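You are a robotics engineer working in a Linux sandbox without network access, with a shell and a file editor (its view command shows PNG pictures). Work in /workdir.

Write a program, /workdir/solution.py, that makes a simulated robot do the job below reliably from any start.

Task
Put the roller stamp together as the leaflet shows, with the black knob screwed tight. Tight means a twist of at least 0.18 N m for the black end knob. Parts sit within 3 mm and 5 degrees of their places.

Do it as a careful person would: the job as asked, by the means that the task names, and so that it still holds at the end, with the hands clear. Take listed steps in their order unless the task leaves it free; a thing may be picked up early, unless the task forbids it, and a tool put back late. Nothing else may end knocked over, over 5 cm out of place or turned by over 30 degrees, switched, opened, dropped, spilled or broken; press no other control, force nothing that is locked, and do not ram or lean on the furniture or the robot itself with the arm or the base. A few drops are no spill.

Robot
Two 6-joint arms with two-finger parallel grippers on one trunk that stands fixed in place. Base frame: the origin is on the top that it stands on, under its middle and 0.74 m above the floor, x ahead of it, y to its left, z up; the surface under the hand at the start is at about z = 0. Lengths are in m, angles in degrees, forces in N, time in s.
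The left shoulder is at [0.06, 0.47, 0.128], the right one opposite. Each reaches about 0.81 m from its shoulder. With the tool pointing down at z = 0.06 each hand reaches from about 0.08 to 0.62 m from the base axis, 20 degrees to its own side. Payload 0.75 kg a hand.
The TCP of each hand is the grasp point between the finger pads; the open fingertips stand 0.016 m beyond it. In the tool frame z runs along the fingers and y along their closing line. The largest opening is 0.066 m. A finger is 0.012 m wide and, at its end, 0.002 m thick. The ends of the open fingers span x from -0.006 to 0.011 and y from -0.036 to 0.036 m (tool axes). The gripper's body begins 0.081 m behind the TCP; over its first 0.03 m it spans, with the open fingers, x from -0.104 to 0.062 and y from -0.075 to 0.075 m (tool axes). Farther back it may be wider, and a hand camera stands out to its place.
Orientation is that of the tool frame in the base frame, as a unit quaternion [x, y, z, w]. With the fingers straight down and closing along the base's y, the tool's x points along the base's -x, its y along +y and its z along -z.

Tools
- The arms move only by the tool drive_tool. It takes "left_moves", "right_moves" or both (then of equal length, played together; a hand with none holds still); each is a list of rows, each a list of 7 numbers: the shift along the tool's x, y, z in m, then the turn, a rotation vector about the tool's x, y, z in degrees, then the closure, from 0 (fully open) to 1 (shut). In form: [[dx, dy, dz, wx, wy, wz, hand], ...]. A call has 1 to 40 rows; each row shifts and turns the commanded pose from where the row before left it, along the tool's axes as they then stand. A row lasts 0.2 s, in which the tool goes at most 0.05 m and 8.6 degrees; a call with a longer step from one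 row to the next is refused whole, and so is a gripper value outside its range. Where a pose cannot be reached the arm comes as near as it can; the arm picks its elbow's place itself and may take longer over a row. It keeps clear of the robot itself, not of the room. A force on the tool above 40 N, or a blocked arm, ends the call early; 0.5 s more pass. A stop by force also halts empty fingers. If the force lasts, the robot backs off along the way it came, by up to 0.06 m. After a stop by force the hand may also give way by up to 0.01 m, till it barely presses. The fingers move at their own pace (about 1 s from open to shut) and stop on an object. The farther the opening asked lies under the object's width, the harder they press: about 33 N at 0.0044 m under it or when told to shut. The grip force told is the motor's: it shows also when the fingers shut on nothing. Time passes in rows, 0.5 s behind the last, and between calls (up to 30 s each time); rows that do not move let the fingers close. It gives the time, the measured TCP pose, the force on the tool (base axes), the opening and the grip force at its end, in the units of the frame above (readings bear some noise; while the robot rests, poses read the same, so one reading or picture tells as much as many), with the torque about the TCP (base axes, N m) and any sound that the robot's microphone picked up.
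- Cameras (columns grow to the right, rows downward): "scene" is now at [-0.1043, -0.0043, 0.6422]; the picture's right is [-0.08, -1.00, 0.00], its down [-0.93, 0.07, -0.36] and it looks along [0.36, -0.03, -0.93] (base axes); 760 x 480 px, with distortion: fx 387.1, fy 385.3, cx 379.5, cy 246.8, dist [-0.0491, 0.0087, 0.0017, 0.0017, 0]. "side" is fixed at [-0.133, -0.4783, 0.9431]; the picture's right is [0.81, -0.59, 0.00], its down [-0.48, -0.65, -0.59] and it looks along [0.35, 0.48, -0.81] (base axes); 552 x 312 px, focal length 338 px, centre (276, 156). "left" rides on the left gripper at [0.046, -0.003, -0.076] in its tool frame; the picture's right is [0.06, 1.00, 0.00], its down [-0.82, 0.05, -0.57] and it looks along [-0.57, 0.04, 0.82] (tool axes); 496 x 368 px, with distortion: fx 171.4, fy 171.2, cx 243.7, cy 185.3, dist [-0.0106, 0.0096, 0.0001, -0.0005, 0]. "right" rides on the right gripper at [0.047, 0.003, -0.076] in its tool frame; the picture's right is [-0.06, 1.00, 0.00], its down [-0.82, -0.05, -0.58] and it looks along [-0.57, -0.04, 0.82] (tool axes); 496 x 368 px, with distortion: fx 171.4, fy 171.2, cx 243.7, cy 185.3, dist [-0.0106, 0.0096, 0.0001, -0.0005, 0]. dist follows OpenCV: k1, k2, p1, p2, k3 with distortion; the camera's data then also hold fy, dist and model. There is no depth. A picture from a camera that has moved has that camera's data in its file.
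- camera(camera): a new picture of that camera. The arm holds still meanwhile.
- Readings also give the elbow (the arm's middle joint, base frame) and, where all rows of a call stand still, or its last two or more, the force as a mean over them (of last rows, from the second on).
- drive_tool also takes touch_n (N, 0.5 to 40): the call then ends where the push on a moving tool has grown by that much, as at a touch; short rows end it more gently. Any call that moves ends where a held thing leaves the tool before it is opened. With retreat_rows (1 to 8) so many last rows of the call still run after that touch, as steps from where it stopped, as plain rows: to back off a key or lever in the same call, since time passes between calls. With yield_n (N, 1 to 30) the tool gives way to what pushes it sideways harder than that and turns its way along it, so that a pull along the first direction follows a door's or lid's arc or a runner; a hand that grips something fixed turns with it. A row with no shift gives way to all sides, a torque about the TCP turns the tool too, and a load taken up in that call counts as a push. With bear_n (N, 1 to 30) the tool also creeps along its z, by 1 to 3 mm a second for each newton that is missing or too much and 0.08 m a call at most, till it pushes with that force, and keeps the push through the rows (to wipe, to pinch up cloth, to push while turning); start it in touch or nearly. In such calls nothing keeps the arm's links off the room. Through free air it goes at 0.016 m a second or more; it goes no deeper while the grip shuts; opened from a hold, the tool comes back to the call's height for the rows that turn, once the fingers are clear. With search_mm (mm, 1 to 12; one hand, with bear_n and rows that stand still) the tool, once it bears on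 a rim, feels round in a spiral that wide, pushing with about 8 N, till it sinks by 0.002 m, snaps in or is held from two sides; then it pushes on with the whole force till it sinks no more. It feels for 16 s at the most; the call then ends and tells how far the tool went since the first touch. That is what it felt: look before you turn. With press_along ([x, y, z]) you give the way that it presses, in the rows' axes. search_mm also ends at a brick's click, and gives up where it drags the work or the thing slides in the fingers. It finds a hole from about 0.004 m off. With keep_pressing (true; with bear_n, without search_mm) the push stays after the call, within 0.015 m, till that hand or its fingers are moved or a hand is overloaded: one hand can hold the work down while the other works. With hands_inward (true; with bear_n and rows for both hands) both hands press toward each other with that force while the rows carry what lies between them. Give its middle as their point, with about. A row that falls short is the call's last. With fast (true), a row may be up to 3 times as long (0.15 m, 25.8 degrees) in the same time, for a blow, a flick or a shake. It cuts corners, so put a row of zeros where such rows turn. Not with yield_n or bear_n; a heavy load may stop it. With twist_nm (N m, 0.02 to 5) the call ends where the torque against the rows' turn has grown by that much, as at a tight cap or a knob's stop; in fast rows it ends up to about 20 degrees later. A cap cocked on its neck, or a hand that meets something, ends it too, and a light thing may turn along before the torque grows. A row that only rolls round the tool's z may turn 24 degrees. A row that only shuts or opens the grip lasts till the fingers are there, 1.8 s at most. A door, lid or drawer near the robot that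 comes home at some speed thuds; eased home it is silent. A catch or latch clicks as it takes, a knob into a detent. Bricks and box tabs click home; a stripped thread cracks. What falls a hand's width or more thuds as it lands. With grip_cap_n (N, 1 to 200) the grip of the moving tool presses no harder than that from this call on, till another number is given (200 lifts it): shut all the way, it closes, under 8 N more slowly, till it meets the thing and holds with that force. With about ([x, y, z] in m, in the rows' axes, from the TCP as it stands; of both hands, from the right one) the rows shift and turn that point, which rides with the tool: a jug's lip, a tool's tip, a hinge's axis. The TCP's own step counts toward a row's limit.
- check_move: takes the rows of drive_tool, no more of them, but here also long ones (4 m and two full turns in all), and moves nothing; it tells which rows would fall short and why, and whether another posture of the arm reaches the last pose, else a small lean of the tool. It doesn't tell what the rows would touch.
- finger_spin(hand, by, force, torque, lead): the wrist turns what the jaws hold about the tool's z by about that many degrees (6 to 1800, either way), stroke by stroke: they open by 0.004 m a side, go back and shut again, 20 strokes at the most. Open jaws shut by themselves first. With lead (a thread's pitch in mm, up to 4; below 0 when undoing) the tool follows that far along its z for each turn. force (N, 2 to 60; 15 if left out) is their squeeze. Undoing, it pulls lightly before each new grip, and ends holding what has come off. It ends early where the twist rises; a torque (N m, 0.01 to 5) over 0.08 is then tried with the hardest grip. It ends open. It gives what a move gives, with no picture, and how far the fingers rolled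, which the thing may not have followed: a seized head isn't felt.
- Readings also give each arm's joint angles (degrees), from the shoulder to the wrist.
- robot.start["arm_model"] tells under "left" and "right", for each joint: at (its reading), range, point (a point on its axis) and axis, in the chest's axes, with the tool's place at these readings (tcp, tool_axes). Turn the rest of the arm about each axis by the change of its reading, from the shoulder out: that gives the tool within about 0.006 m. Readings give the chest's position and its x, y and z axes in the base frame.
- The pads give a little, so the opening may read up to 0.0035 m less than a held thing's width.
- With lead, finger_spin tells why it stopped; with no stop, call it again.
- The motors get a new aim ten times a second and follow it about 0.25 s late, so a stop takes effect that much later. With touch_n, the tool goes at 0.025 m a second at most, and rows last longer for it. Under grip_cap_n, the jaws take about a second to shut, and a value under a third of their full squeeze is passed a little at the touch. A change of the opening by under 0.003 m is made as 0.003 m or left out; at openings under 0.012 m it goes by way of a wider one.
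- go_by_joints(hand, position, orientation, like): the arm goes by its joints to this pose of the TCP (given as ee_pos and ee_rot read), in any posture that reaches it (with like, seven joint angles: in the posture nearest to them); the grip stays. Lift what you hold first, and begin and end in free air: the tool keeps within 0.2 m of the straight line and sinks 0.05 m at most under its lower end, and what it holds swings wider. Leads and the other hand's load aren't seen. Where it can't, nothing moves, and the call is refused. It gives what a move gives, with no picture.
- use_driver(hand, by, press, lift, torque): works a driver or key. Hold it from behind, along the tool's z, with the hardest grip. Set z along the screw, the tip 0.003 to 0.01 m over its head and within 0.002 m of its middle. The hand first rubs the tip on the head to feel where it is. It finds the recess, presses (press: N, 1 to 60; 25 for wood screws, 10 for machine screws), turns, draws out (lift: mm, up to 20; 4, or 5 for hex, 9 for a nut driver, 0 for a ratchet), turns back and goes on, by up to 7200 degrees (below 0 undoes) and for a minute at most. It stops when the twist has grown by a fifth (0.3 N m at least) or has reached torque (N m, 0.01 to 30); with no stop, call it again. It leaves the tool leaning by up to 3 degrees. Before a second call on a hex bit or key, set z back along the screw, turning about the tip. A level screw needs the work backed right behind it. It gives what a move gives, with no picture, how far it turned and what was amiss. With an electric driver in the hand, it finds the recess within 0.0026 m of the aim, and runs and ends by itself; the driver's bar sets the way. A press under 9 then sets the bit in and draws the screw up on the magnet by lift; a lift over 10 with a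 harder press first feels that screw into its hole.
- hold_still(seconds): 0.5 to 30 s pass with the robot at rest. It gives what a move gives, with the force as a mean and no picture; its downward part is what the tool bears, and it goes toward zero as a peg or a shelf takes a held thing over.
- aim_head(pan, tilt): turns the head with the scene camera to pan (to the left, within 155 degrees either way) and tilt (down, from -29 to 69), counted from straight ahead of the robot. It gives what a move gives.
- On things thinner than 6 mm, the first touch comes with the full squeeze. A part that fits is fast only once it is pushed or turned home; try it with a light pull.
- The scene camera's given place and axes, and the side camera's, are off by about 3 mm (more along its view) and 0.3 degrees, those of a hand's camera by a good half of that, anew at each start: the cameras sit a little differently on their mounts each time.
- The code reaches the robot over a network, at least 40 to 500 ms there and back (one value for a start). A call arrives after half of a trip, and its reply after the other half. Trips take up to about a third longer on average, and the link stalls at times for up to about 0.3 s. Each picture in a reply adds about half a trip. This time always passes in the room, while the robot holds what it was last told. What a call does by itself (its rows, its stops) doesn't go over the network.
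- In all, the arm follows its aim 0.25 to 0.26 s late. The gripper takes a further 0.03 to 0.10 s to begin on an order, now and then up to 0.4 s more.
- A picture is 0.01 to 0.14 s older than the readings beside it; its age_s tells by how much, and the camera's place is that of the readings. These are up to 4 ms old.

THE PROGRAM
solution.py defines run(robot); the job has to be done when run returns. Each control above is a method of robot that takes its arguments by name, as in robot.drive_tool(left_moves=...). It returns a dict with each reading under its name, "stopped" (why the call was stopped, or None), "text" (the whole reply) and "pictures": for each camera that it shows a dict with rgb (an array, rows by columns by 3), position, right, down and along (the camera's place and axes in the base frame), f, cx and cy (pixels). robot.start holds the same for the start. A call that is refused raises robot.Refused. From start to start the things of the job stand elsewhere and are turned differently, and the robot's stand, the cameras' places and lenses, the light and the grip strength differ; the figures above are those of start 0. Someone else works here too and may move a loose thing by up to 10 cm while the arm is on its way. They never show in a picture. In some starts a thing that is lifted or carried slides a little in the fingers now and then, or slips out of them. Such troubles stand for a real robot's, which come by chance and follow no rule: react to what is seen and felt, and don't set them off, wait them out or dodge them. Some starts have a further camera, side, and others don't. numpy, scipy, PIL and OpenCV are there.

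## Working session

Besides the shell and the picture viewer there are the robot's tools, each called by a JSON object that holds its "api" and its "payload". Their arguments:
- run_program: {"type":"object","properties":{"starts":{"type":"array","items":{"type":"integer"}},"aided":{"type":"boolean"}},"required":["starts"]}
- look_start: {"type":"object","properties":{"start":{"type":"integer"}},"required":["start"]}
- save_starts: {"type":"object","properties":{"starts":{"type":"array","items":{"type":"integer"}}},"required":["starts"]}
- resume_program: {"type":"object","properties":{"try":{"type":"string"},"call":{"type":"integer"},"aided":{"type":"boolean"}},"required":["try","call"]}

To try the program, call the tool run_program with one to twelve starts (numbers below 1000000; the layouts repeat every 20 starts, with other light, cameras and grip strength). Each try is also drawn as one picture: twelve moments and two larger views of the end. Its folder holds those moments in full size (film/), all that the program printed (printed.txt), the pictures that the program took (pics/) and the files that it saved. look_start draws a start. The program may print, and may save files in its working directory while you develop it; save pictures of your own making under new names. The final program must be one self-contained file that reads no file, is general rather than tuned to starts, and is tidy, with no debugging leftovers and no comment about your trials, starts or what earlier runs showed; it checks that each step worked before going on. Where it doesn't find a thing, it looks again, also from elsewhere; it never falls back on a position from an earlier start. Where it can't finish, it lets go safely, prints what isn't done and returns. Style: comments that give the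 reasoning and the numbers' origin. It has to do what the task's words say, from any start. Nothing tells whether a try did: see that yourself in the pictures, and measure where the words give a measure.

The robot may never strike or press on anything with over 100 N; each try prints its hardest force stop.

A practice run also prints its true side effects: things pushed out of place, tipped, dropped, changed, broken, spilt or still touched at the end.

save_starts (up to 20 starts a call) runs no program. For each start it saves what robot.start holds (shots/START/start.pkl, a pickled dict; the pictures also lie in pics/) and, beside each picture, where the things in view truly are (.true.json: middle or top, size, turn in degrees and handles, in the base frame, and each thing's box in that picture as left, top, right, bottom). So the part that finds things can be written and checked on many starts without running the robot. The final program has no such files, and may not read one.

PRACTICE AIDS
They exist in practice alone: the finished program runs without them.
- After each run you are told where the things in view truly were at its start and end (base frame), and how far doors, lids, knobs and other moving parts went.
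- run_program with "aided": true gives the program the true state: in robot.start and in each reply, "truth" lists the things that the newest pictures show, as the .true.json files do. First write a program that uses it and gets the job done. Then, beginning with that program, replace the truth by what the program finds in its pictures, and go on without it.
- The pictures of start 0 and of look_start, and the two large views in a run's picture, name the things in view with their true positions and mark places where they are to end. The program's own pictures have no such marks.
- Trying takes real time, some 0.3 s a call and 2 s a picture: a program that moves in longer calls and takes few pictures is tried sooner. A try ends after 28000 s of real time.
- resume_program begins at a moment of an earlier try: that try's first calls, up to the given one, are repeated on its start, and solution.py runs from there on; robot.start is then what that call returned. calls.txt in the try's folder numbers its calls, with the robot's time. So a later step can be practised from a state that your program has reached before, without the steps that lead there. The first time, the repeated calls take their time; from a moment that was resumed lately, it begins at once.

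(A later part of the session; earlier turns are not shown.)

View /workdir/tmp/sheet0.png

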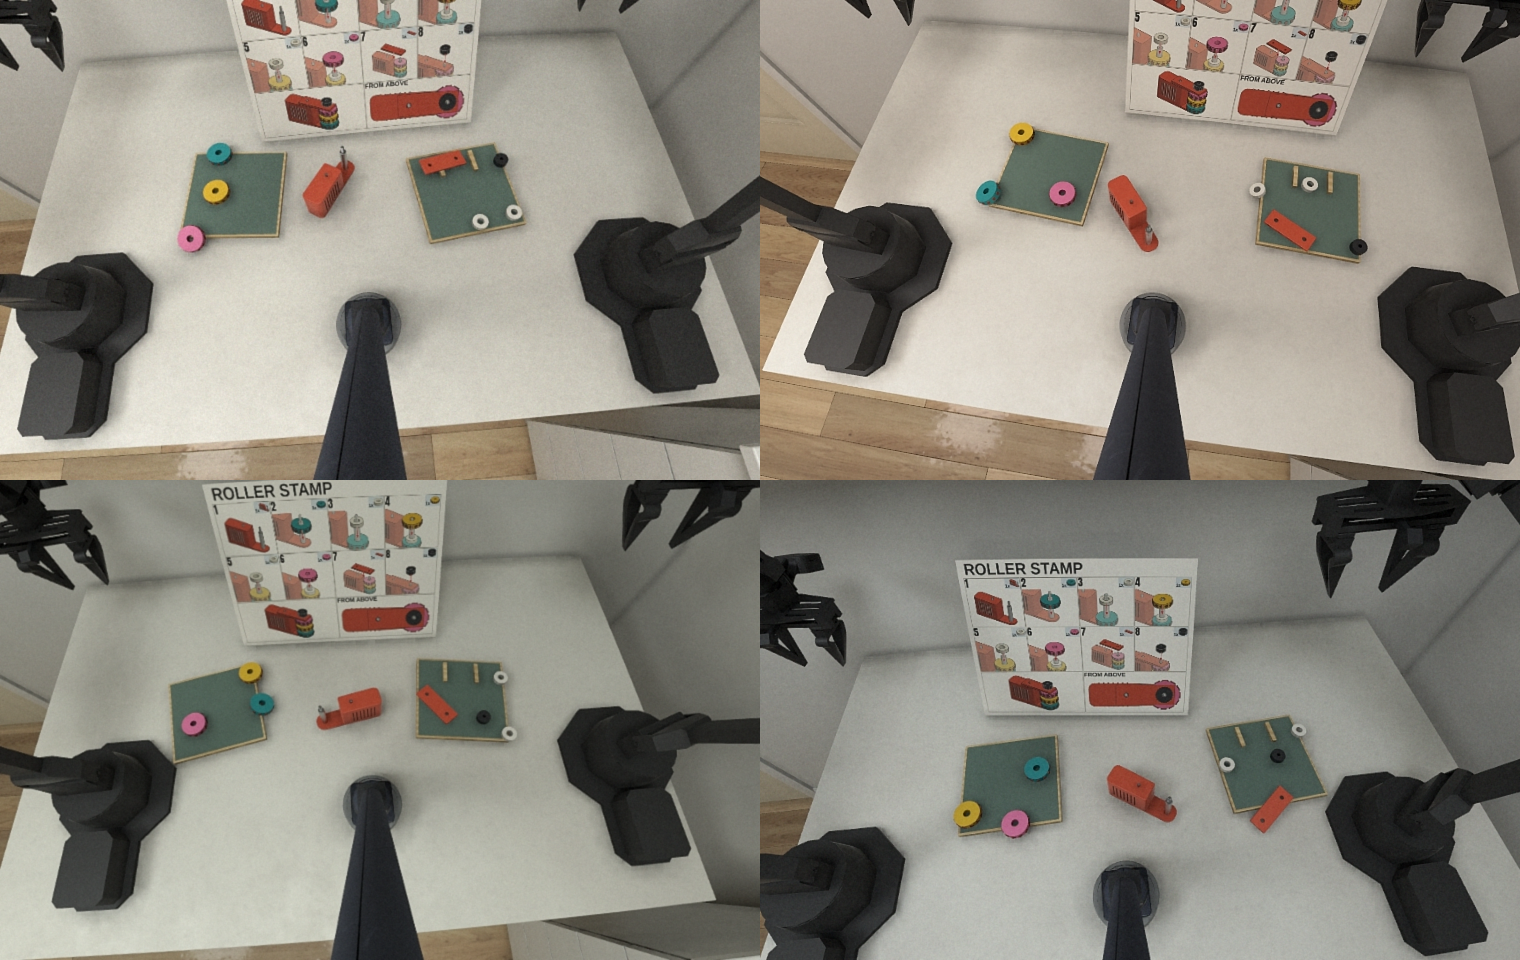

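View /workdir/tmp/sheet1.png

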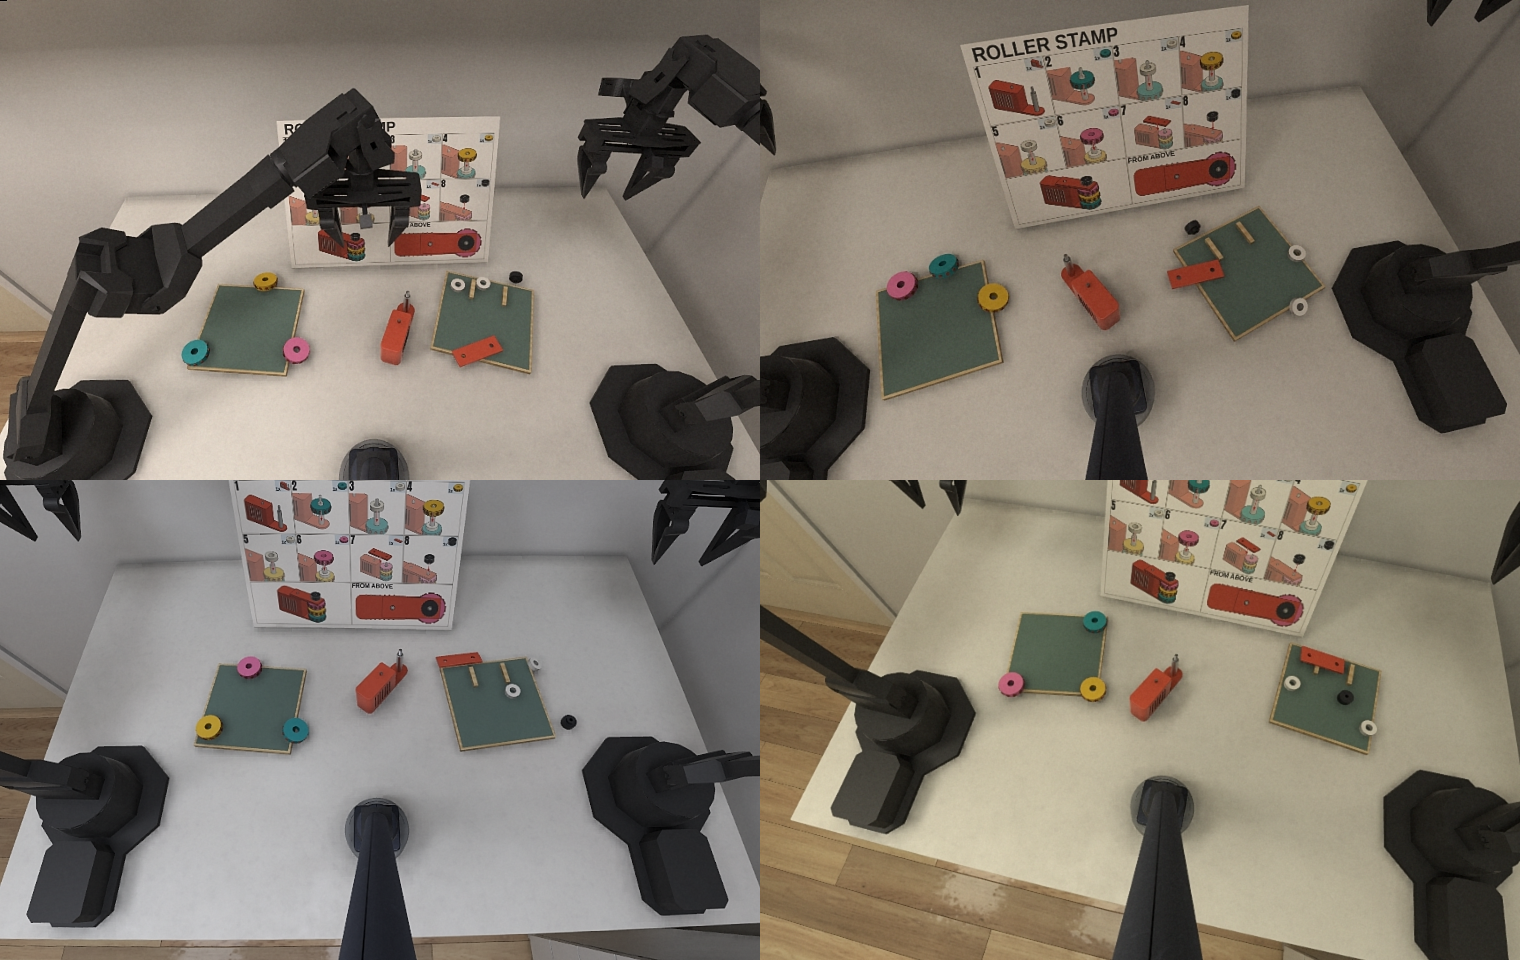

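View /workdir/tmp/sheet2.png

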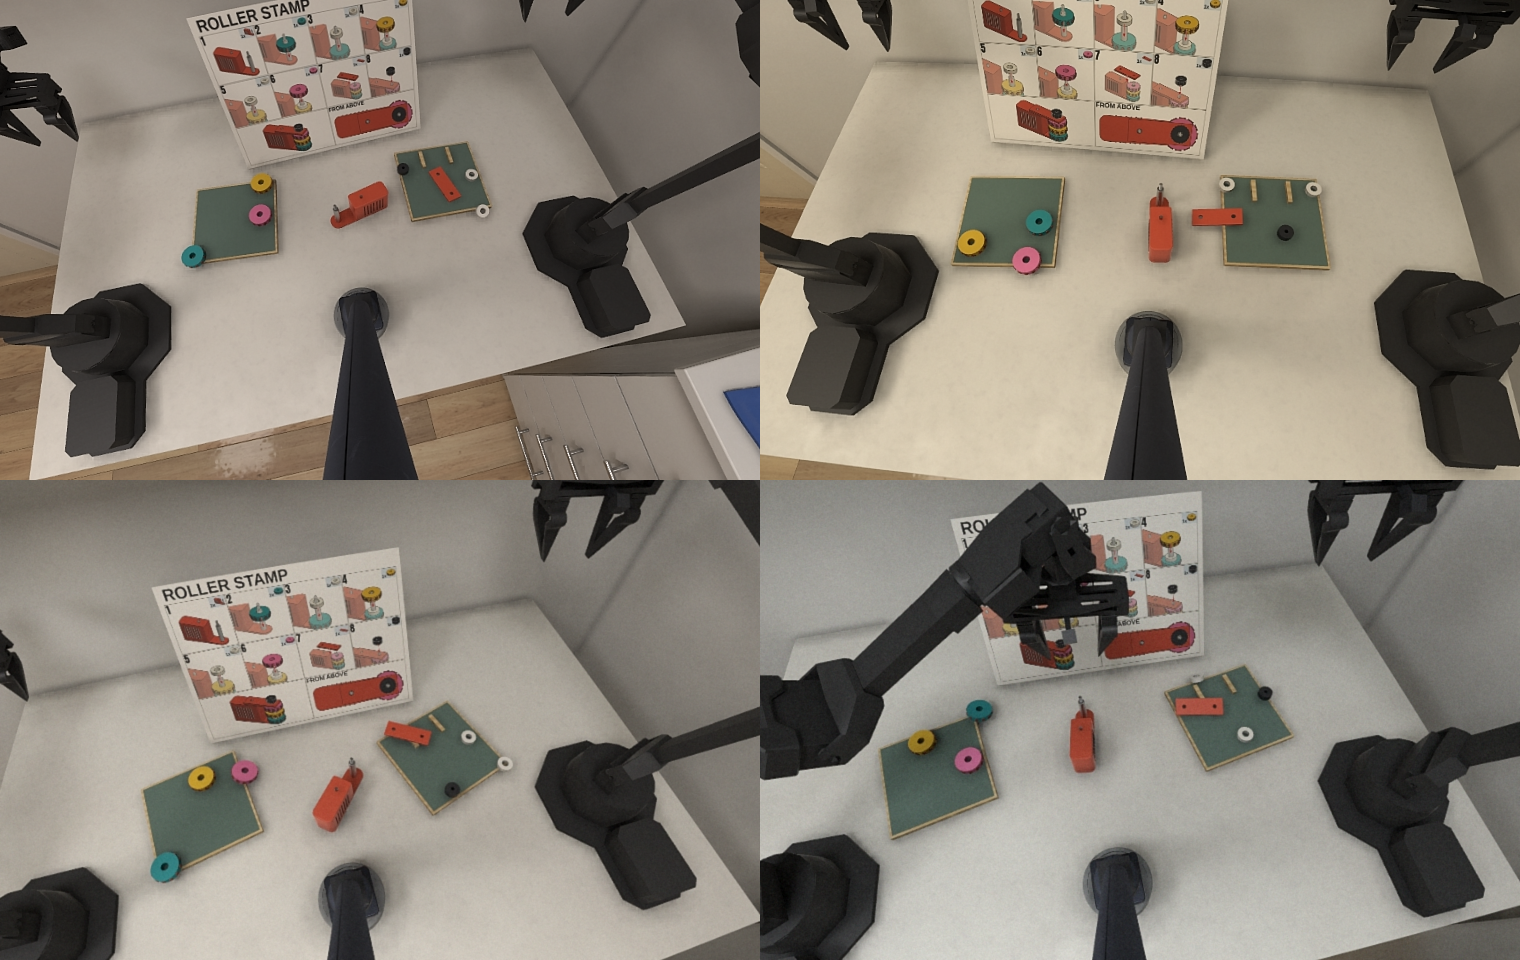

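View /workdir/tmp/sheet3.png

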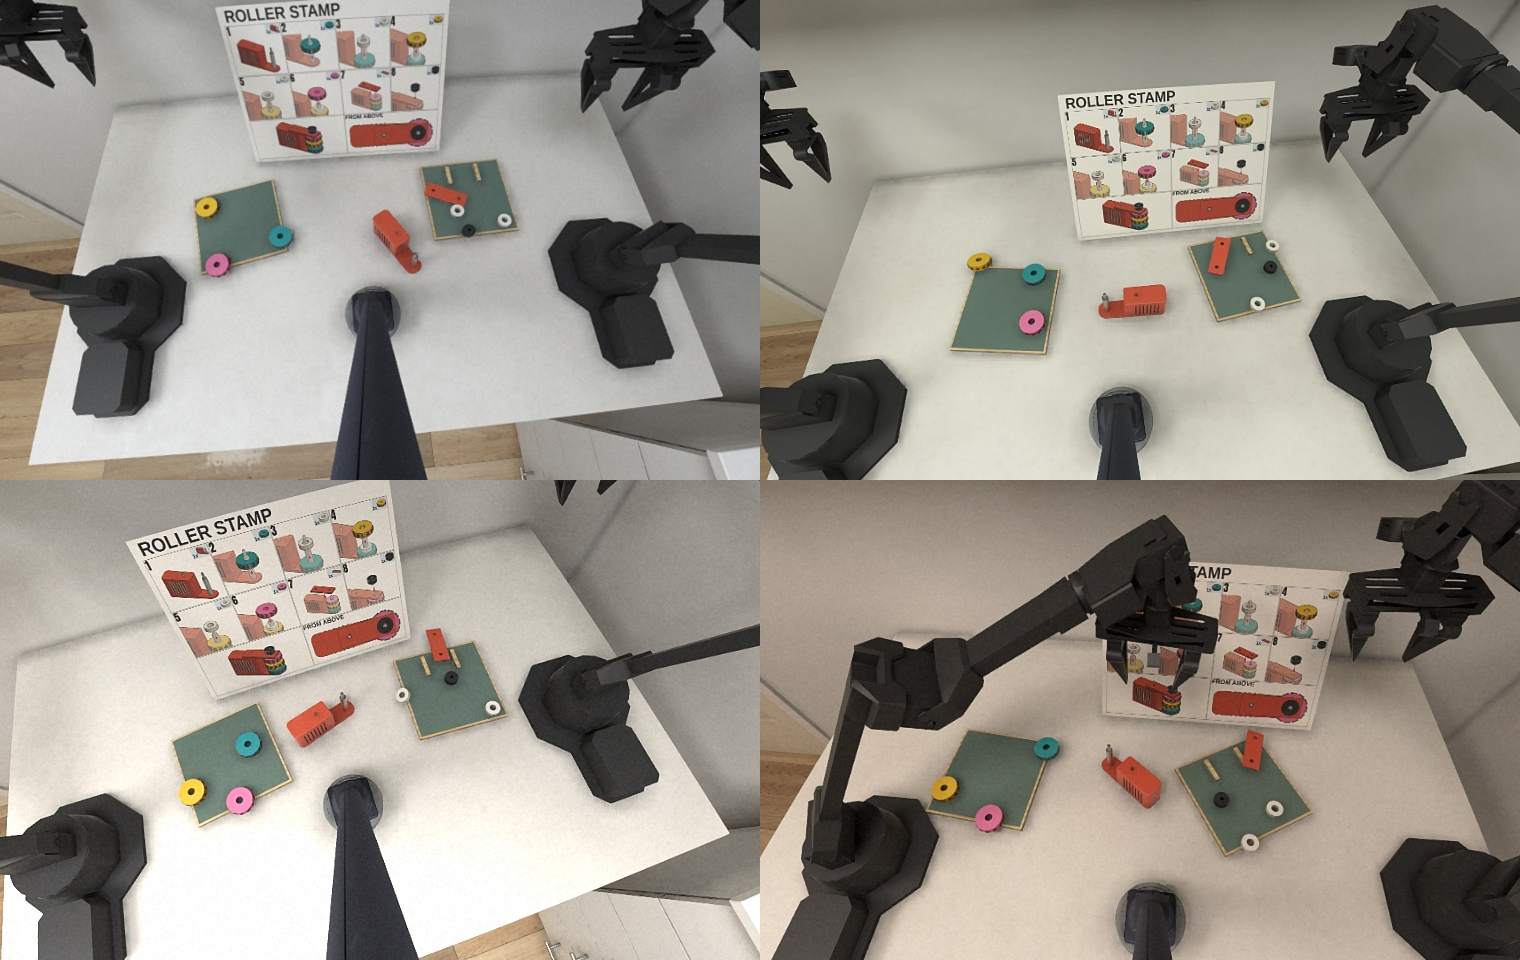

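View /workdir/tmp/sheet4.png

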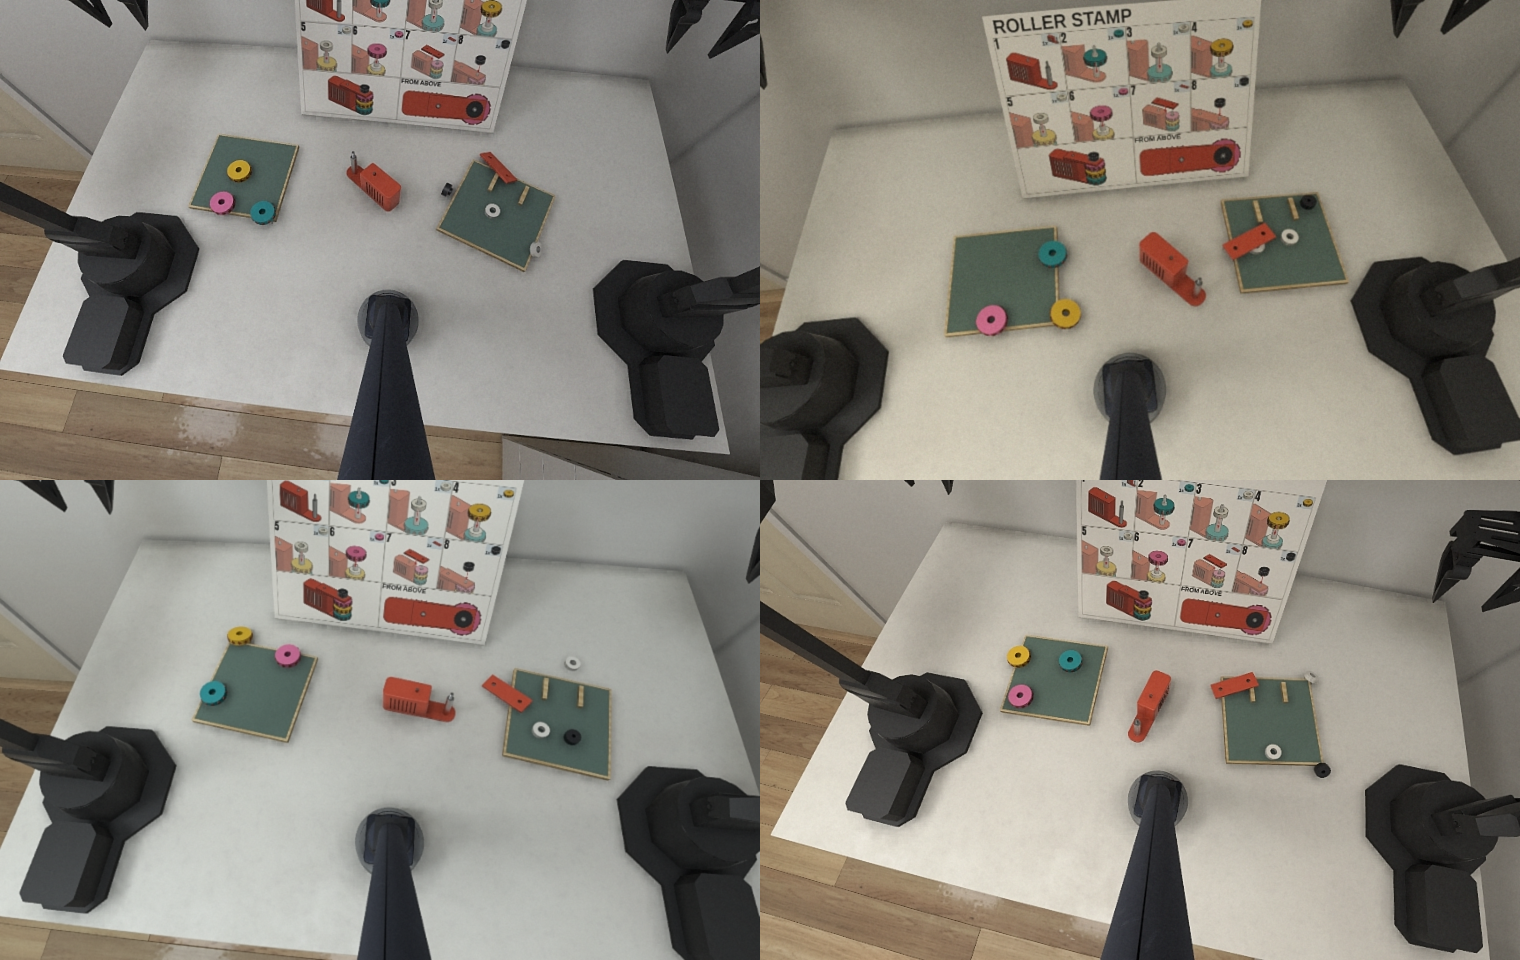

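{"api": "look_start", "payload": {"start": 3}}

```text
time: 0.0
left_ee_pos: [0.3944, 0.4686, 0.2021]
left_ee_rot: [0.0, 1.0, 0.001, -0.01]
left_ft_force: [0.9, 0.1, -0.6]
left_torque: [-0.01, 0.03, 0.01]
left_gripper_width: 0.0659
left_gripper_force: 0.1
left_joint angles: [0.3, -3.8, 0.0, 99.4, -0.1, 85.4, 0.3]
left_elbow: [0.1, 0.47, 0.431]
right_ee_pos: [0.2728, -0.3184, 0.364]
right_ee_rot: [-0.001, 1.0, -0.005, -0.007]
right_ft_force: [0.1, 0.0, -0.5]
right_torque: [-0.02, 0.03, -0.01]
right_gripper_width: 0.0659
right_gripper_force: 0.0
right_joint angles: [35.5, -12.3, 0.0, 76.6, 0.0, 116.7, 35.3]
right_elbow: [0.055, -0.4729, 0.4341]
chest position: [-0.0, 0.0001, 0.1278]
chest axes: [[1.0, 0.0, 0.0], [0.0, 1.0, 0.0], [0.0, 0.0, 1.0]]
head pan, tilt: [-6.9, 57.5]
pictures: runs/002_start3/pics/000_scene.png, runs/002_start3/pics/000_right.png, runs/002_start3/pics/000_left.png, runs/002_start3/pics/000_side.png
```

View /workdir/runs/002_start3/pics/000_scene.png

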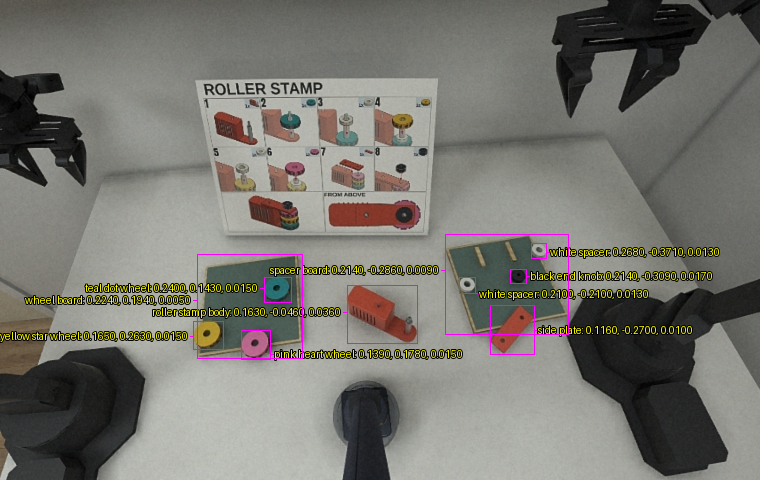

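```bash
cd /workdir; python3 -c "
import cv2
a=cv2.imread('shots/5/pics/000_scene.png')[0:240,190:500]
cv2.imwrite('tmp/a.png',cv2.resize(a,None,fx=4,fy=4,interpolation=cv2.INTER_CUBIC))
"; ls runs runs/*
```

```text
runs:
002_start3

runs/002_start3:
pics
```

View /workdir/tmp/a.png

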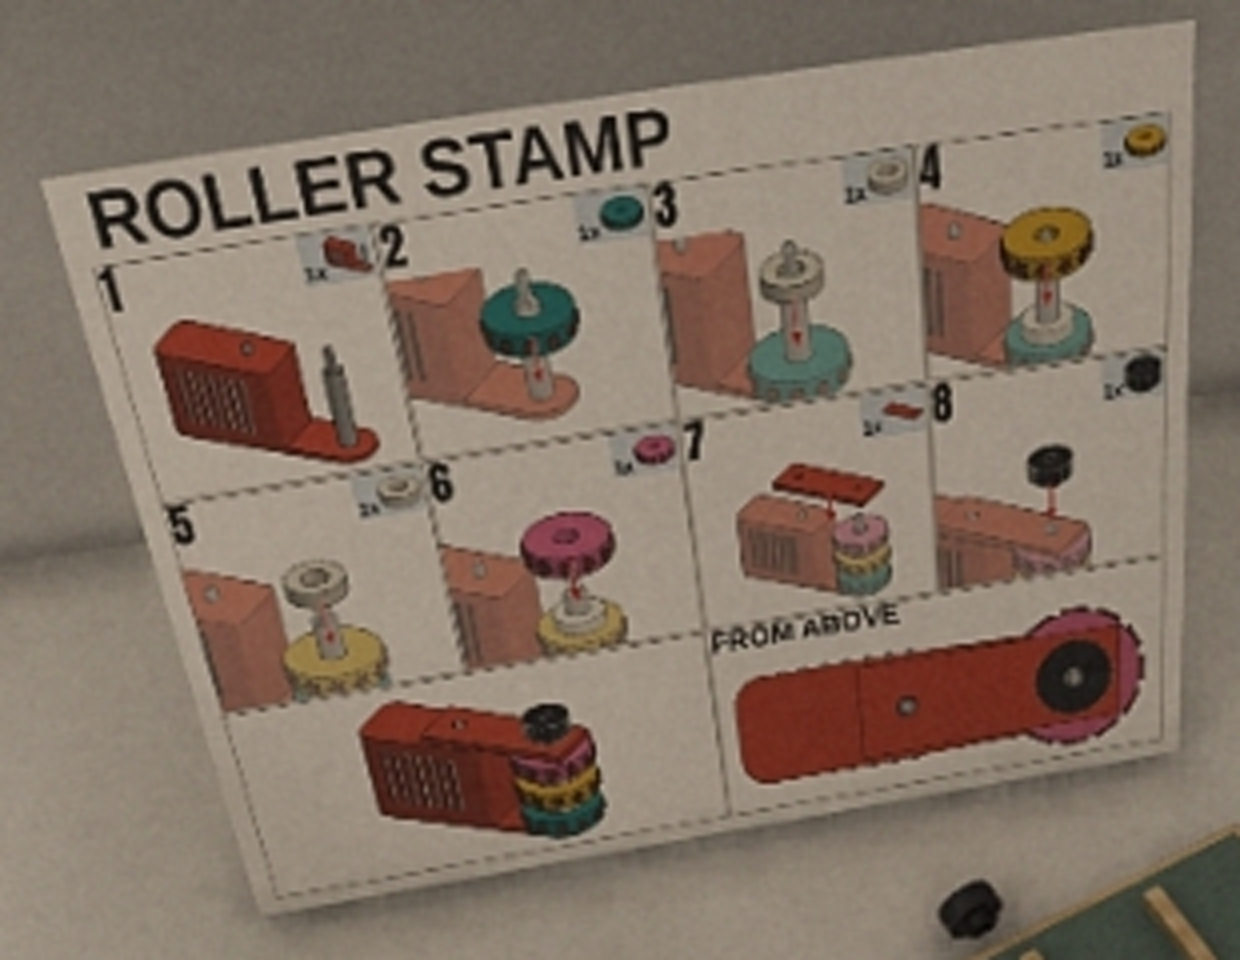

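```bash
mkdir -p /workdir/dev; cd /workdir/dev; cat > lib0.py <<'EOF'
import numpy as np, cv2, pickle, time
from scipy.spatial.transform import Rotation as Rot
np.set_printoptions(precision=4, suppress=True, linewidth=160)

def down(yaw, lean=0.0):
    """tool down; yaw 0: tool x along base -x. lean>0: camera looks more steeply down"""
    R0 = np.diag([-1.0, 1.0, -1.0])
    return Rot.from_euler('z', yaw, degrees=True).as_matrix() @ R0 @ Rot.from_euler('y', lean, degrees=True).as_matrix()

class Arm:
    def __init__(s, robot, side):
        s.r, s.side = robot, side
        s.last = robot.start
        s.grip = 0.0
    def pose(s):
        return np.array(s.last[s.side+'_ee_pos']), Rot.from_quat(s.last[s.side+'_ee_rot']).as_matrix()
    def rows(s, rows, **k):
        s.last = s.r.drive_tool(**{s.side+'_moves': [[float(v) for v in r] for r in rows]}, **k)
        return s.last
    def rel(s, p0, R0, p1, R1, step=0.03, astep=7.0, still=0, **k):
        rv = Rot.from_matrix(R0.T @ R1).as_rotvec(degrees=True)
        n = int(max(1, np.ceil(np.linalg.norm(p1-p0)/step), np.ceil(np.linalg.norm(rv)/astep)))
        rows = []
        for i in range(n):
            Ri = R0 @ Rot.from_rotvec(rv*i/n, degrees=True).as_matrix()
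            rows.append([*(Ri.T @ (p1-p0)/n), *(rv/n), s.grip])
        rows += [[0]*6+[s.grip]]*still
        return s.rows(rows, **k)
    def go(s, p, R, **k):
        p0, R0 = s.pose()
        return s.rel(p0, R0, np.array(p, float), R, **k)
EOF
cat > e1.py <<'EOF'
def run(robot):
    log=[]
    T={}
    for t in robot.start['truth']: T.setdefault(t['name'],t)
    a=Arm(robot,'right')
    def rep(tag,p=None,R=None):
        q,Q=a.pose()
        print(tag,'t',a.last['time'],'pos',q,'err',None if p is None else (q-p)*1000,None if R is None else Rot.from_matrix(Q@R.T).as_rotvec(degrees=True),a.last['right_ft_force'],a.last['stopped'],list(a.last.get('pictures',{})))
    def snap(tag):
        t=time.time()
        r=robot.camera(camera='right')
        log.append((tag,r))
    for i in range(3):
        a.rows([[0]*7]); rep('zero')
    print(a.last['text'])
    b=np.array(T['roller stamp body']['centre']); yaw=T['roller stamp body']['yaw']
    ax=b+0.049*np.array([np.cos(np.radians(yaw)),np.sin(np.radians(yaw)),0])
    def visit(tag,p,R):
        p=np.array(p)
        a.go(p,R); rep(tag,p,R)
        a.go(p,R); rep(tag,p,R)
        snap(tag)
    visit('hi',[0.25,-0.2,0.2],down(0))
    k=np.array(T['black end knob']['centre'])
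    visit('knob',[k[0],k[1],0.06],down(0))
    visit('knob2',[k[0],k[1],0.035],down(0))
    visit('hi',[0.25,-0.2,0.15],down(0))
    k=np.array(T['side plate']['centre'])
    visit('plate',[k[0],k[1],0.06],down(30))
    visit('hi',[0.25,-0.2,0.15],down(45))
    visit('body',[ax[0],ax[1],0.15],down(60))
    visit('body',[ax[0],ax[1],0.10],down(60))
    visit('body',[ax[0],ax[1],0.10],down(120))
    visit('body',[ax[0],ax[1],0.10],down(0))
    print(log[-1][1]['text'])
    print(log[-1][1].keys())
    pickle.dump(log,open('log.pkl','wb'))
EOF
cat lib0.py e1.py > ../solution.py
```

```text
(no output)
```

{"api": "run_program", "payload": {"starts": [5], "aided": true}}

```text
start 5: the program ran to its end; ended at 35 s after 33 calls; force stops 0; side effects: none; picture: runs/003_start5/film.png
truly, at the start (base frame, m): roller stamp body middle [0.163, 0.024, 0.036], turned 29.0 degrees; teal dot wheel middle [0.253, 0.254, 0.013], turned 26.0 degrees; white spacer middle [0.169, -0.327, 0.013], turned 85.0 degrees; yellow star wheel middle [0.181, 0.174, 0.013], turned -174.0 degrees; white spacer middle [0.08, -0.299, 0.011], turned -168.0 degrees; pink heart wheel middle [0.228, 0.321, 0.015], turned 170.0 degrees; side plate middle [0.164, -0.152, 0.012], turned 94.0 degrees; black end knob middle [0.248, -0.169, 0.012], turned -71.0 degrees; wheel board middle [0.154, 0.266, 0.005], turned -82.0 degrees; spacer board middle [0.16, -0.241, 0.009], turned -71.0 degrees
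truly, at the end (base frame, m): roller stamp body middle [0.163, 0.024, 0.036], turned 29.0 degrees; teal dot wheel middle [0.253, 0.254, 0.013], turned 26.0 degrees; white spacer middle [0.169, -0.327, 0.013], turned 85.0 degrees; yellow star wheel middle [0.181, 0.174, 0.013], turned -174.0 degrees; white spacer middle [0.08, -0.299, 0.011], turned -168.0 degrees; pink heart wheel middle [0.228, 0.321, 0.015], turned 170.0 degrees; side plate middle [0.164, -0.152, 0.012], turned 94.0 degrees; black end knob middle [0.248, -0.169, 0.012], turned -71.0 degrees; roller stamp leaflet middle [0.41, -0.072, 0.133], turned -88.0 degrees; wheel board middle [0.154, 0.266, 0.005], turned -82.0 degrees; spacer board middle [0.16, -0.241, 0.009], turned -71.0 degrees
position: [0.0, -0.0001, 0.1279]
chest axes: [[1.0, 0.0, 0.0], [0.0, 1.0, 0.0], [0.0, 0.0, 1.0]]
head pan, tilt: [-10.8, 62.2]
hi t 5.5 pos [ 0.2509 -0.2045  0.1981] err [ 0.9 -4.5 -1.9] [-0.9167  0.      0.1146] [-3.4, -5.1, -2.7] None []
hi t 6.4 pos [ 0.2507 -0.1999  0.1991] err [ 0.7  0.1 -0.9] [-0.4584 -0.3438 -0.1146] [-1.5, -4.6, -2.1] None []
knob t 8.3 pos [ 0.2494 -0.1651  0.0652] err [1.4 3.9 5.2] [ 0.9167 -0.3438  0.    ] [0.9, -0.2, 2.7] None []
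knob t 9.2 pos [ 0.2474 -0.1677  0.0594] err [-0.6  1.3 -0.6] [0.2292 0.1146 0.    ] [0.0, -0.3, 2.5] None []
knob2 t 10.2 pos [ 0.247  -0.1684  0.0364] err [-1.   0.6  1.4] [0.     0.2292 0.    ] [0.1, 0.6, 3.6] None []
knob2 t 11.1 pos [ 0.2476 -0.1687  0.0337] err [-0.4  0.3 -1.3] [ 0.1146 -0.1146  0.1146] [0.4, 0.4, 3.4] None []
hi t 13.0 pos [ 0.2463 -0.1997  0.1403] err [-3.7  0.3 -9.7] [-1.6042  0.6875  0.    ] [-1.3, 0.5, -3.6] None []
hi t 13.9 pos [ 0.2513 -0.2005  0.1505] err [ 1.3 -0.5  0.5] [-0.1146  0.2292  0.    ] [-1.3, 0.8, -4.0] None []
plate t 15.9 pos [ 0.1684 -0.149   0.0692] err [4.4 3.  9.2] [ 1.6037 -1.1131 -0.6762] [1.0, 1.0, 3.4] None []
plate t 16.7 pos [ 0.1659 -0.1517  0.0601] err [1.9 0.3 0.1] [-0.1621 -0.2807 -0.0929] [1.2, 0.5, 3.0] None []
hi t 18.6 pos [ 0.247  -0.2022  0.1397] err [ -3.   -2.2 -10.3] [-1.2491  1.219   0.5394] [-0.2, 0.6, -3.3] None []
hi t 19.5 pos [ 0.2494 -0.1997  0.1504] err [-0.6  0.3  0.4] [-0.0257  0.3615  0.5395] [-0.1, 0.6, -3.2] None []
body t 22.2 pos [0.2104 0.0475 0.1562] err [ 4.5436 -0.2557  6.2   ] [ 0.2752 -1.1641 -0.6665] [-3.9, -13.0, -4.0] None []
body t 23.2 pos [0.2077 0.0501 0.1537] err [1.8436 2.3443 3.7   ] [ 0.5272 -0.2252 -0.0978] [1.4, 2.6, 3.0] None []
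body t 24.5 pos [0.2073 0.0479 0.0969] err [ 1.4436  0.1443 -3.1   ] [-0.4122  0.0266 -0.155 ] [1.7, 6.8, 1.6] None []
body t 25.4 pos [0.2055 0.0476 0.0941] err [-0.3564 -0.1557 -5.9   ] [-0.6261  0.1678  0.0015] [3.9, 11.8, 1.3] None []
body t 28.1 pos [0.203  0.0464 0.0941] err [-2.8564 -1.3557 -5.9   ] [-0.6947  0.4011 -0.0015] [2.5, 8.3, -1.9] None []
body t 29.0 pos [0.2035 0.0469 0.0994] err [-2.3564 -0.8557 -0.6   ] [-0.1412  0.2139  0.2544] [0.8, 7.2, -2.1] None []
body t 33.5 pos [0.205  0.0492 0.1034] err [-0.8564  1.4443  3.4   ] [ 0.5729 -0.3438  1.0313] [0.2, 0.1, -2.3] None []
body t 34.4 pos [0.2053 0.0494 0.1033] err [-0.5564  1.6443  3.3   ] [ 0.573  -0.2292  0.1146] [2.7, 11.1, 2.0] None []
taken
dict_keys(['stopped', 'text', 'taken', 'truth', 'pictures'])
```

```bash
cd /workdir; ls runs/003_start5 runs/003_start5/pics; head -40 runs/003_start5/printed.txt; tail -12 runs/003_start5/printed.txt; cat runs/003_start5/calls.txt | head -10; cat > dev/mont.py <<'EOF'
import sys, cv2, numpy as np
def mont(files, out, cols=3, scale=1.0, crop=None):
    ims=[]
    for f in files:
        im=cv2.imread(f) if isinstance(f,str) else f
        if crop: im=im[crop[1]:crop[3],crop[0]:crop[2]]
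        im=cv2.resize(im,None,fx=scale,fy=scale,interpolation=cv2.INTER_CUBIC if scale>1 else cv2.INTER_AREA)
        if isinstance(f,str): cv2.putText(im,f.split('/')[-1][:-4],(3,12),0,0.4,(255,0,255),1)
        ims.append(im)
    h=max(i.shape[0] for i in ims); w=max(i.shape[1] for i in ims)
    rows=(len(ims)+cols-1)//cols
    M=np.zeros((rows*h,cols*w,3),np.uint8)
    for k,i in enumerate(ims): M[k//cols*h:k//cols*h+i.shape[0],k%cols*w:k%cols*w+i.shape[1]]=i
    cv2.imwrite(out,M)
if __name__=='__main__':
    import argparse
    ap=argparse.ArgumentParser(); ap.add_argument('files',nargs='+'); ap.add_argument('-o',default='/workdir/tmp/a.png'); ap.add_argument('-c',type=int,default=3); ap.add_argument('-s',type=float,default=1); ap.add_argument('--crop',type=int,nargs=4)
    a=ap.parse_args(); mont(a.files,a.o,a.c,a.s,a.crop)
EOF
python3 dev/mont.py $(ls runs/003_start5/pics/*right.png | tail -9)
```

```text
runs/003_start5:
calls.txt
film
film.png
log.pkl
pics
printed.txt
solution.py

runs/003_start5/pics:
000_left.json
000_left.png
000_right.json
000_right.png
000_scene.json
000_scene.png
000_side.json
000_side.png
007_right.json
007_right.png
010_right.json
010_right.png
014_right.json
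014_right.png
017_right.json
017_right.png
021_right.json
021_right.png
024_right.json
024_right.png
028_right.json
028_right.png
031_right.json
031_right.png
035_right.json
035_right.png
039_right.json
039_right.png
zero t 0.8 pos [ 0.3207 -0.4932  0.3335] err None None [0.0, -0.8, 1.0] None []
zero t 1.7 pos [ 0.3207 -0.4932  0.3335] err None None [0.5, -0.4, 0.0] None []
zero t 2.6 pos [ 0.3207 -0.4932  0.3335] err None None [-0.1, -0.8, 0.0] None []
time: 2.6
left_ee_pos: [0.394, 0.468, 0.2022]
left_ee_rot: [0.0, 1.0, -0.001, -0.009]
left_ft_force: [-2.0, -0.3, -1.1]
left_mean force: [-2.02, -0.06, -1.03]
left_torque: [0.03, -0.1, 0.02]
left_gripper_width: 0.066
left_gripper_force: 0.0
left_joint angles: [0.3, -3.8, 0.0, 99.5, 0.1, 85.5, 0.2]
left_elbow: [0.099, 0.4698, 0.4309]
right_ee_pos: [0.3207, -0.4932, 0.3335]
right_ee_rot: [0.001, 1.0, 0.0, -0.008]
right_ft_force: [-0.1, -0.8, 0.0]
right_mean force: [0.27, -0.67, 1.02]
right_torque: [0.05, 0.06, -0.01]
right_gripper_width: 0.066
right_gripper_force: 0.1
right_joint angles: [-5.0, -14.6, 0.0, 85.1, -0.1, 110.4, -5.0]
right_elbow: [0.0421, -0.468, 0.4328]
right joints allow a turn about the tool's z of: [180.0, -170.0]
chest position: [0.0, -0.0001, 0.1279]
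chest axes: [[1.0, 0.0, 0.0], [0.0, 1.0, 0.0], [0.0, 0.0, 1.0]]
head pan, tilt: [-10.8, 62.2]
hi t 5.5 pos [ 0.2509 -0.2045  0.1981] err [ 0.9 -4.5 -1.9] [-0.9167  0.      0.1146] [-3.4, -5.1, -2.7] None []
hi t 6.4 pos [ 0.2507 -0.1999  0.1991] err [ 0.7  0.1 -0.9] [-0.4584 -0.3438 -0.1146] [-1.5, -4.6, -2.1] None []
knob t 8.3 pos [ 0.2494 -0.1651  0.0652] err [1.4 3.9 5.2] [ 0.9167 -0.3438  0.    ] [0.9, -0.2, 2.7] None []
knob t 9.2 pos [ 0.2474 -0.1677  0.0594] err [-0.6  1.3 -0.6] [0.2292 0.1146 0.    ] [0.0, -0.3, 2.5] None []
knob2 t 10.2 pos [ 0.247  -0.1684  0.0364] err [-1.   0.6  1.4] [0.     0.2292 0.    ] [0.1, 0.6, 3.6] None []
knob2 t 11.1 pos [ 0.2476 -0.1687  0.0337] err [-0.4  0.3 -1.3] [ 0.1146 -0.1146  0.1146] [0.4, 0.4, 3.4] None []
hi t 13.0 pos [ 0.2463 -0.1997  0.1403] err [-3.7  0.3 -9.7] [-1.6042  0.6875  0.    ] [-1.3, 0.5, -3.6] None []
hi t 13.9 pos [ 0.2513 -0.2005  0.1505] err [ 1.3 -0.5  0.5] [-0.1146  0.2292  0.    ] [-1.3, 0.8, -4.0] None []
plate t 15.9 pos [ 0.1684 -0.149   0.0692] err [4.4 3.  9.2] [ 1.6037 -1.1131 -0.6762] [1.0, 1.0, 3.4] None []
plate t 16.7 pos [ 0.1659 -0.1517  0.0601] err [1.9 0.3 0.1] [-0.1621 -0.2807 -0.0929] [1.2, 0.5, 3.0] None []
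hi t 18.6 pos [ 0.247  -0.2022  0.1397] err [ -3.   -2.2 -10.3] [-1.2491  1.219   0.5394] [-0.2, 0.6, -3.3] None []
hi t 19.5 pos [ 0.2494 -0.1997  0.1504] err [-0.6  0.3  0.4] [-0.0257  0.3615  0.5395] [-0.1, 0.6, -3.2] None []
body t 22.2 pos [0.2104 0.0475 0.1562] err [ 4.5436 -0.2557  6.2   ] [ 0.2752 -1.1641 -0.6665] [-3.9, -13.0, -4.0] None []
body t 23.2 pos [0.2077 0.0501 0.1537] err [1.8436 2.3443 3.7   ] [ 0.5272 -0.2252 -0.0978] [1.4, 2.6, 3.0] None []
hi t 18.6 pos [ 0.247  -0.2022  0.1397] err [ -3.   -2.2 -10.3] [-1.2491  1.219   0.5394] [-0.2, 0.6, -3.3] None []
hi t 19.5 pos [ 0.2494 -0.1997  0.1504] err [-0.6  0.3  0.4] [-0.0257  0.3615  0.5395] [-0.1, 0.6, -3.2] None []
body t 22.2 pos [0.2104 0.0475 0.1562] err [ 4.5436 -0.2557  6.2   ] [ 0.2752 -1.1641 -0.6665] [-3.9, -13.0, -4.0] None []
body t 23.2 pos [0.2077 0.0501 0.1537] err [1.8436 2.3443 3.7   ] [ 0.5272 -0.2252 -0.0978] [1.4, 2.6, 3.0] None []
body t 24.5 pos [0.2073 0.0479 0.0969] err [ 1.4436  0.1443 -3.1   ] [-0.4122  0.0266 -0.155 ] [1.7, 6.8, 1.6] None []
body t 25.4 pos [0.2055 0.0476 0.0941] err [-0.3564 -0.1557 -5.9   ] [-0.6261  0.1678  0.0015] [3.9, 11.8, 1.3] None []
body t 28.1 pos [0.203  0.0464 0.0941] err [-2.8564 -1.3557 -5.9   ] [-0.6947  0.4011 -0.0015] [2.5, 8.3, -1.9] None []
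body t 29.0 pos [0.2035 0.0469 0.0994] err [-2.3564 -0.8557 -0.6   ] [-0.1412  0.2139  0.2544] [0.8, 7.2, -2.1] None []
body t 33.5 pos [0.205  0.0492 0.1034] err [-0.8564  1.4443  3.4   ] [ 0.5729 -0.3438  1.0313] [0.2, 0.1, -2.3] None []
body t 34.4 pos [0.2053 0.0494 0.1033] err [-0.5564  1.6443  3.3   ] [ 0.573  -0.2292  0.1146] [2.7, 11.1, 2.0] None []
taken
dict_keys(['stopped', 'text', 'taken', 'truth', 'pictures'])
1 0.8 s drive_tool
2 1.7 s drive_tool
3 2.6 s drive_tool
4 5.5 s drive_tool
5 6.4 s drive_tool
6 6.6 s camera
7 8.3 s drive_tool
8 9.2 s drive_tool
9 9.3 s camera
10 10.2 s drive_tool
```

View /workdir/tmp/a.png

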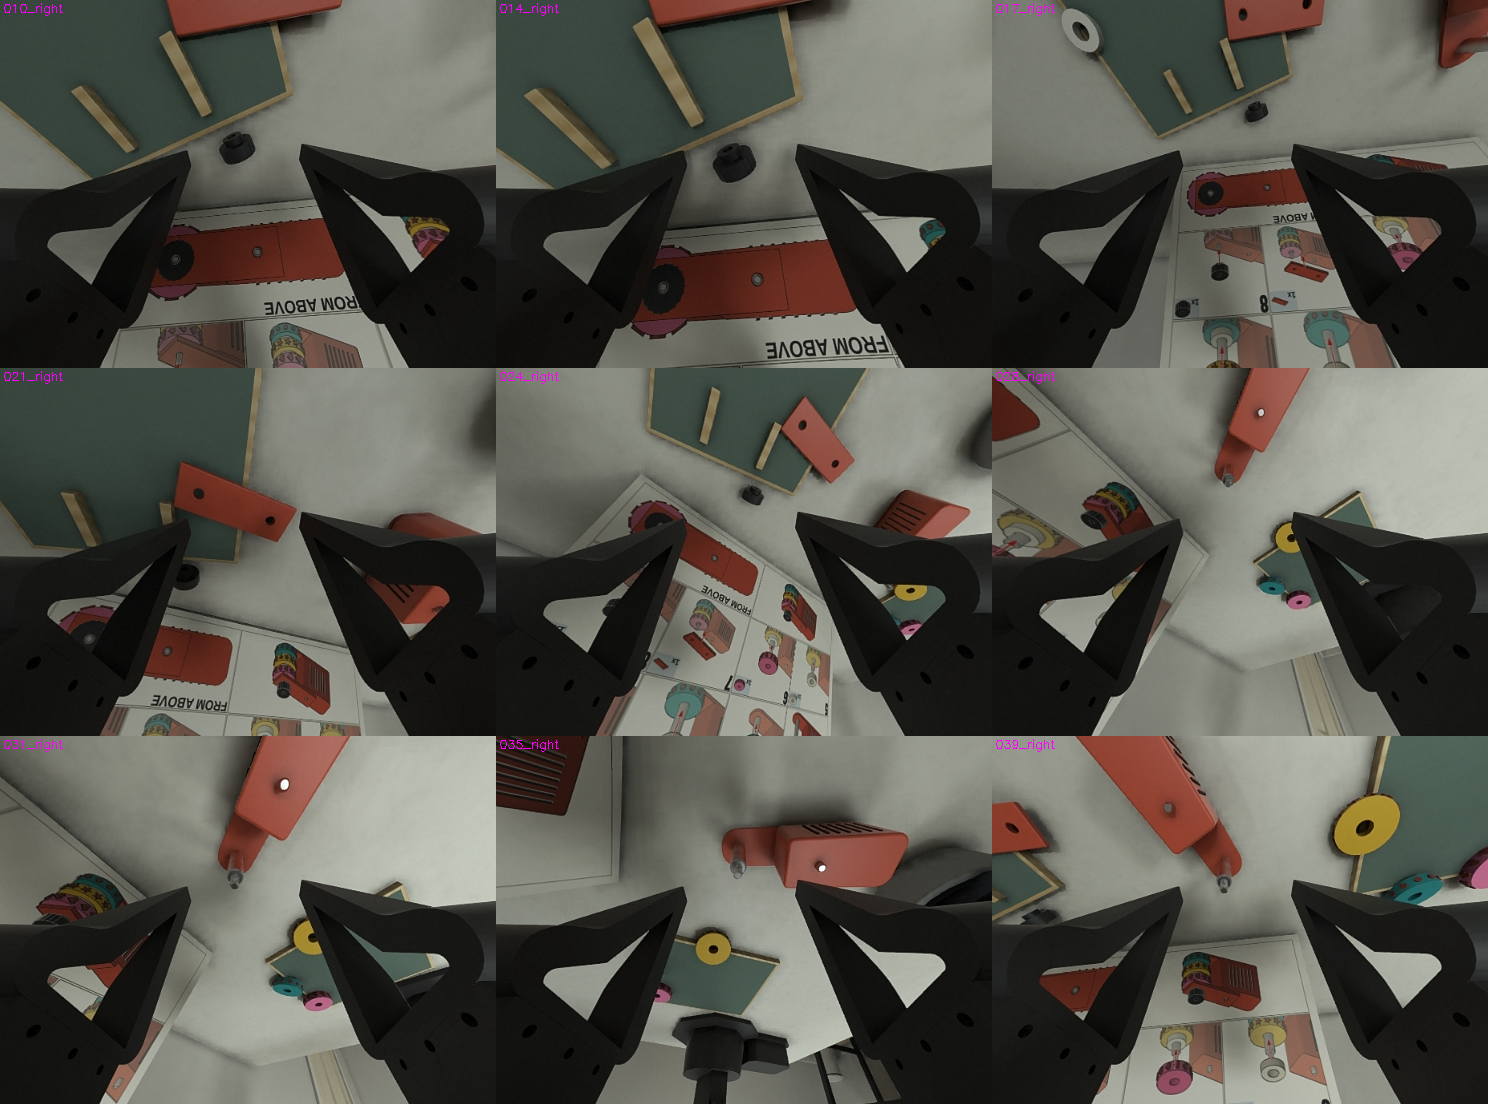

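```bash
cd /workdir; python3 -c "
import cv2,sys
sys.path.insert(0,'dev')
from mont import mont
P='runs/003_start5/pics/'
def c(n,x,y,w=50): return cv2.imread(P+n+'_right.png')[max(0,y-w):y+w,x-w:x+w]
mont([c('014',238,160),c('031',240,120),c('035',250,120),c('039',225,120),c('021',205,130),c('021',265,150)],'tmp/a.png',3,5)
"
```

```text
(no output)
```

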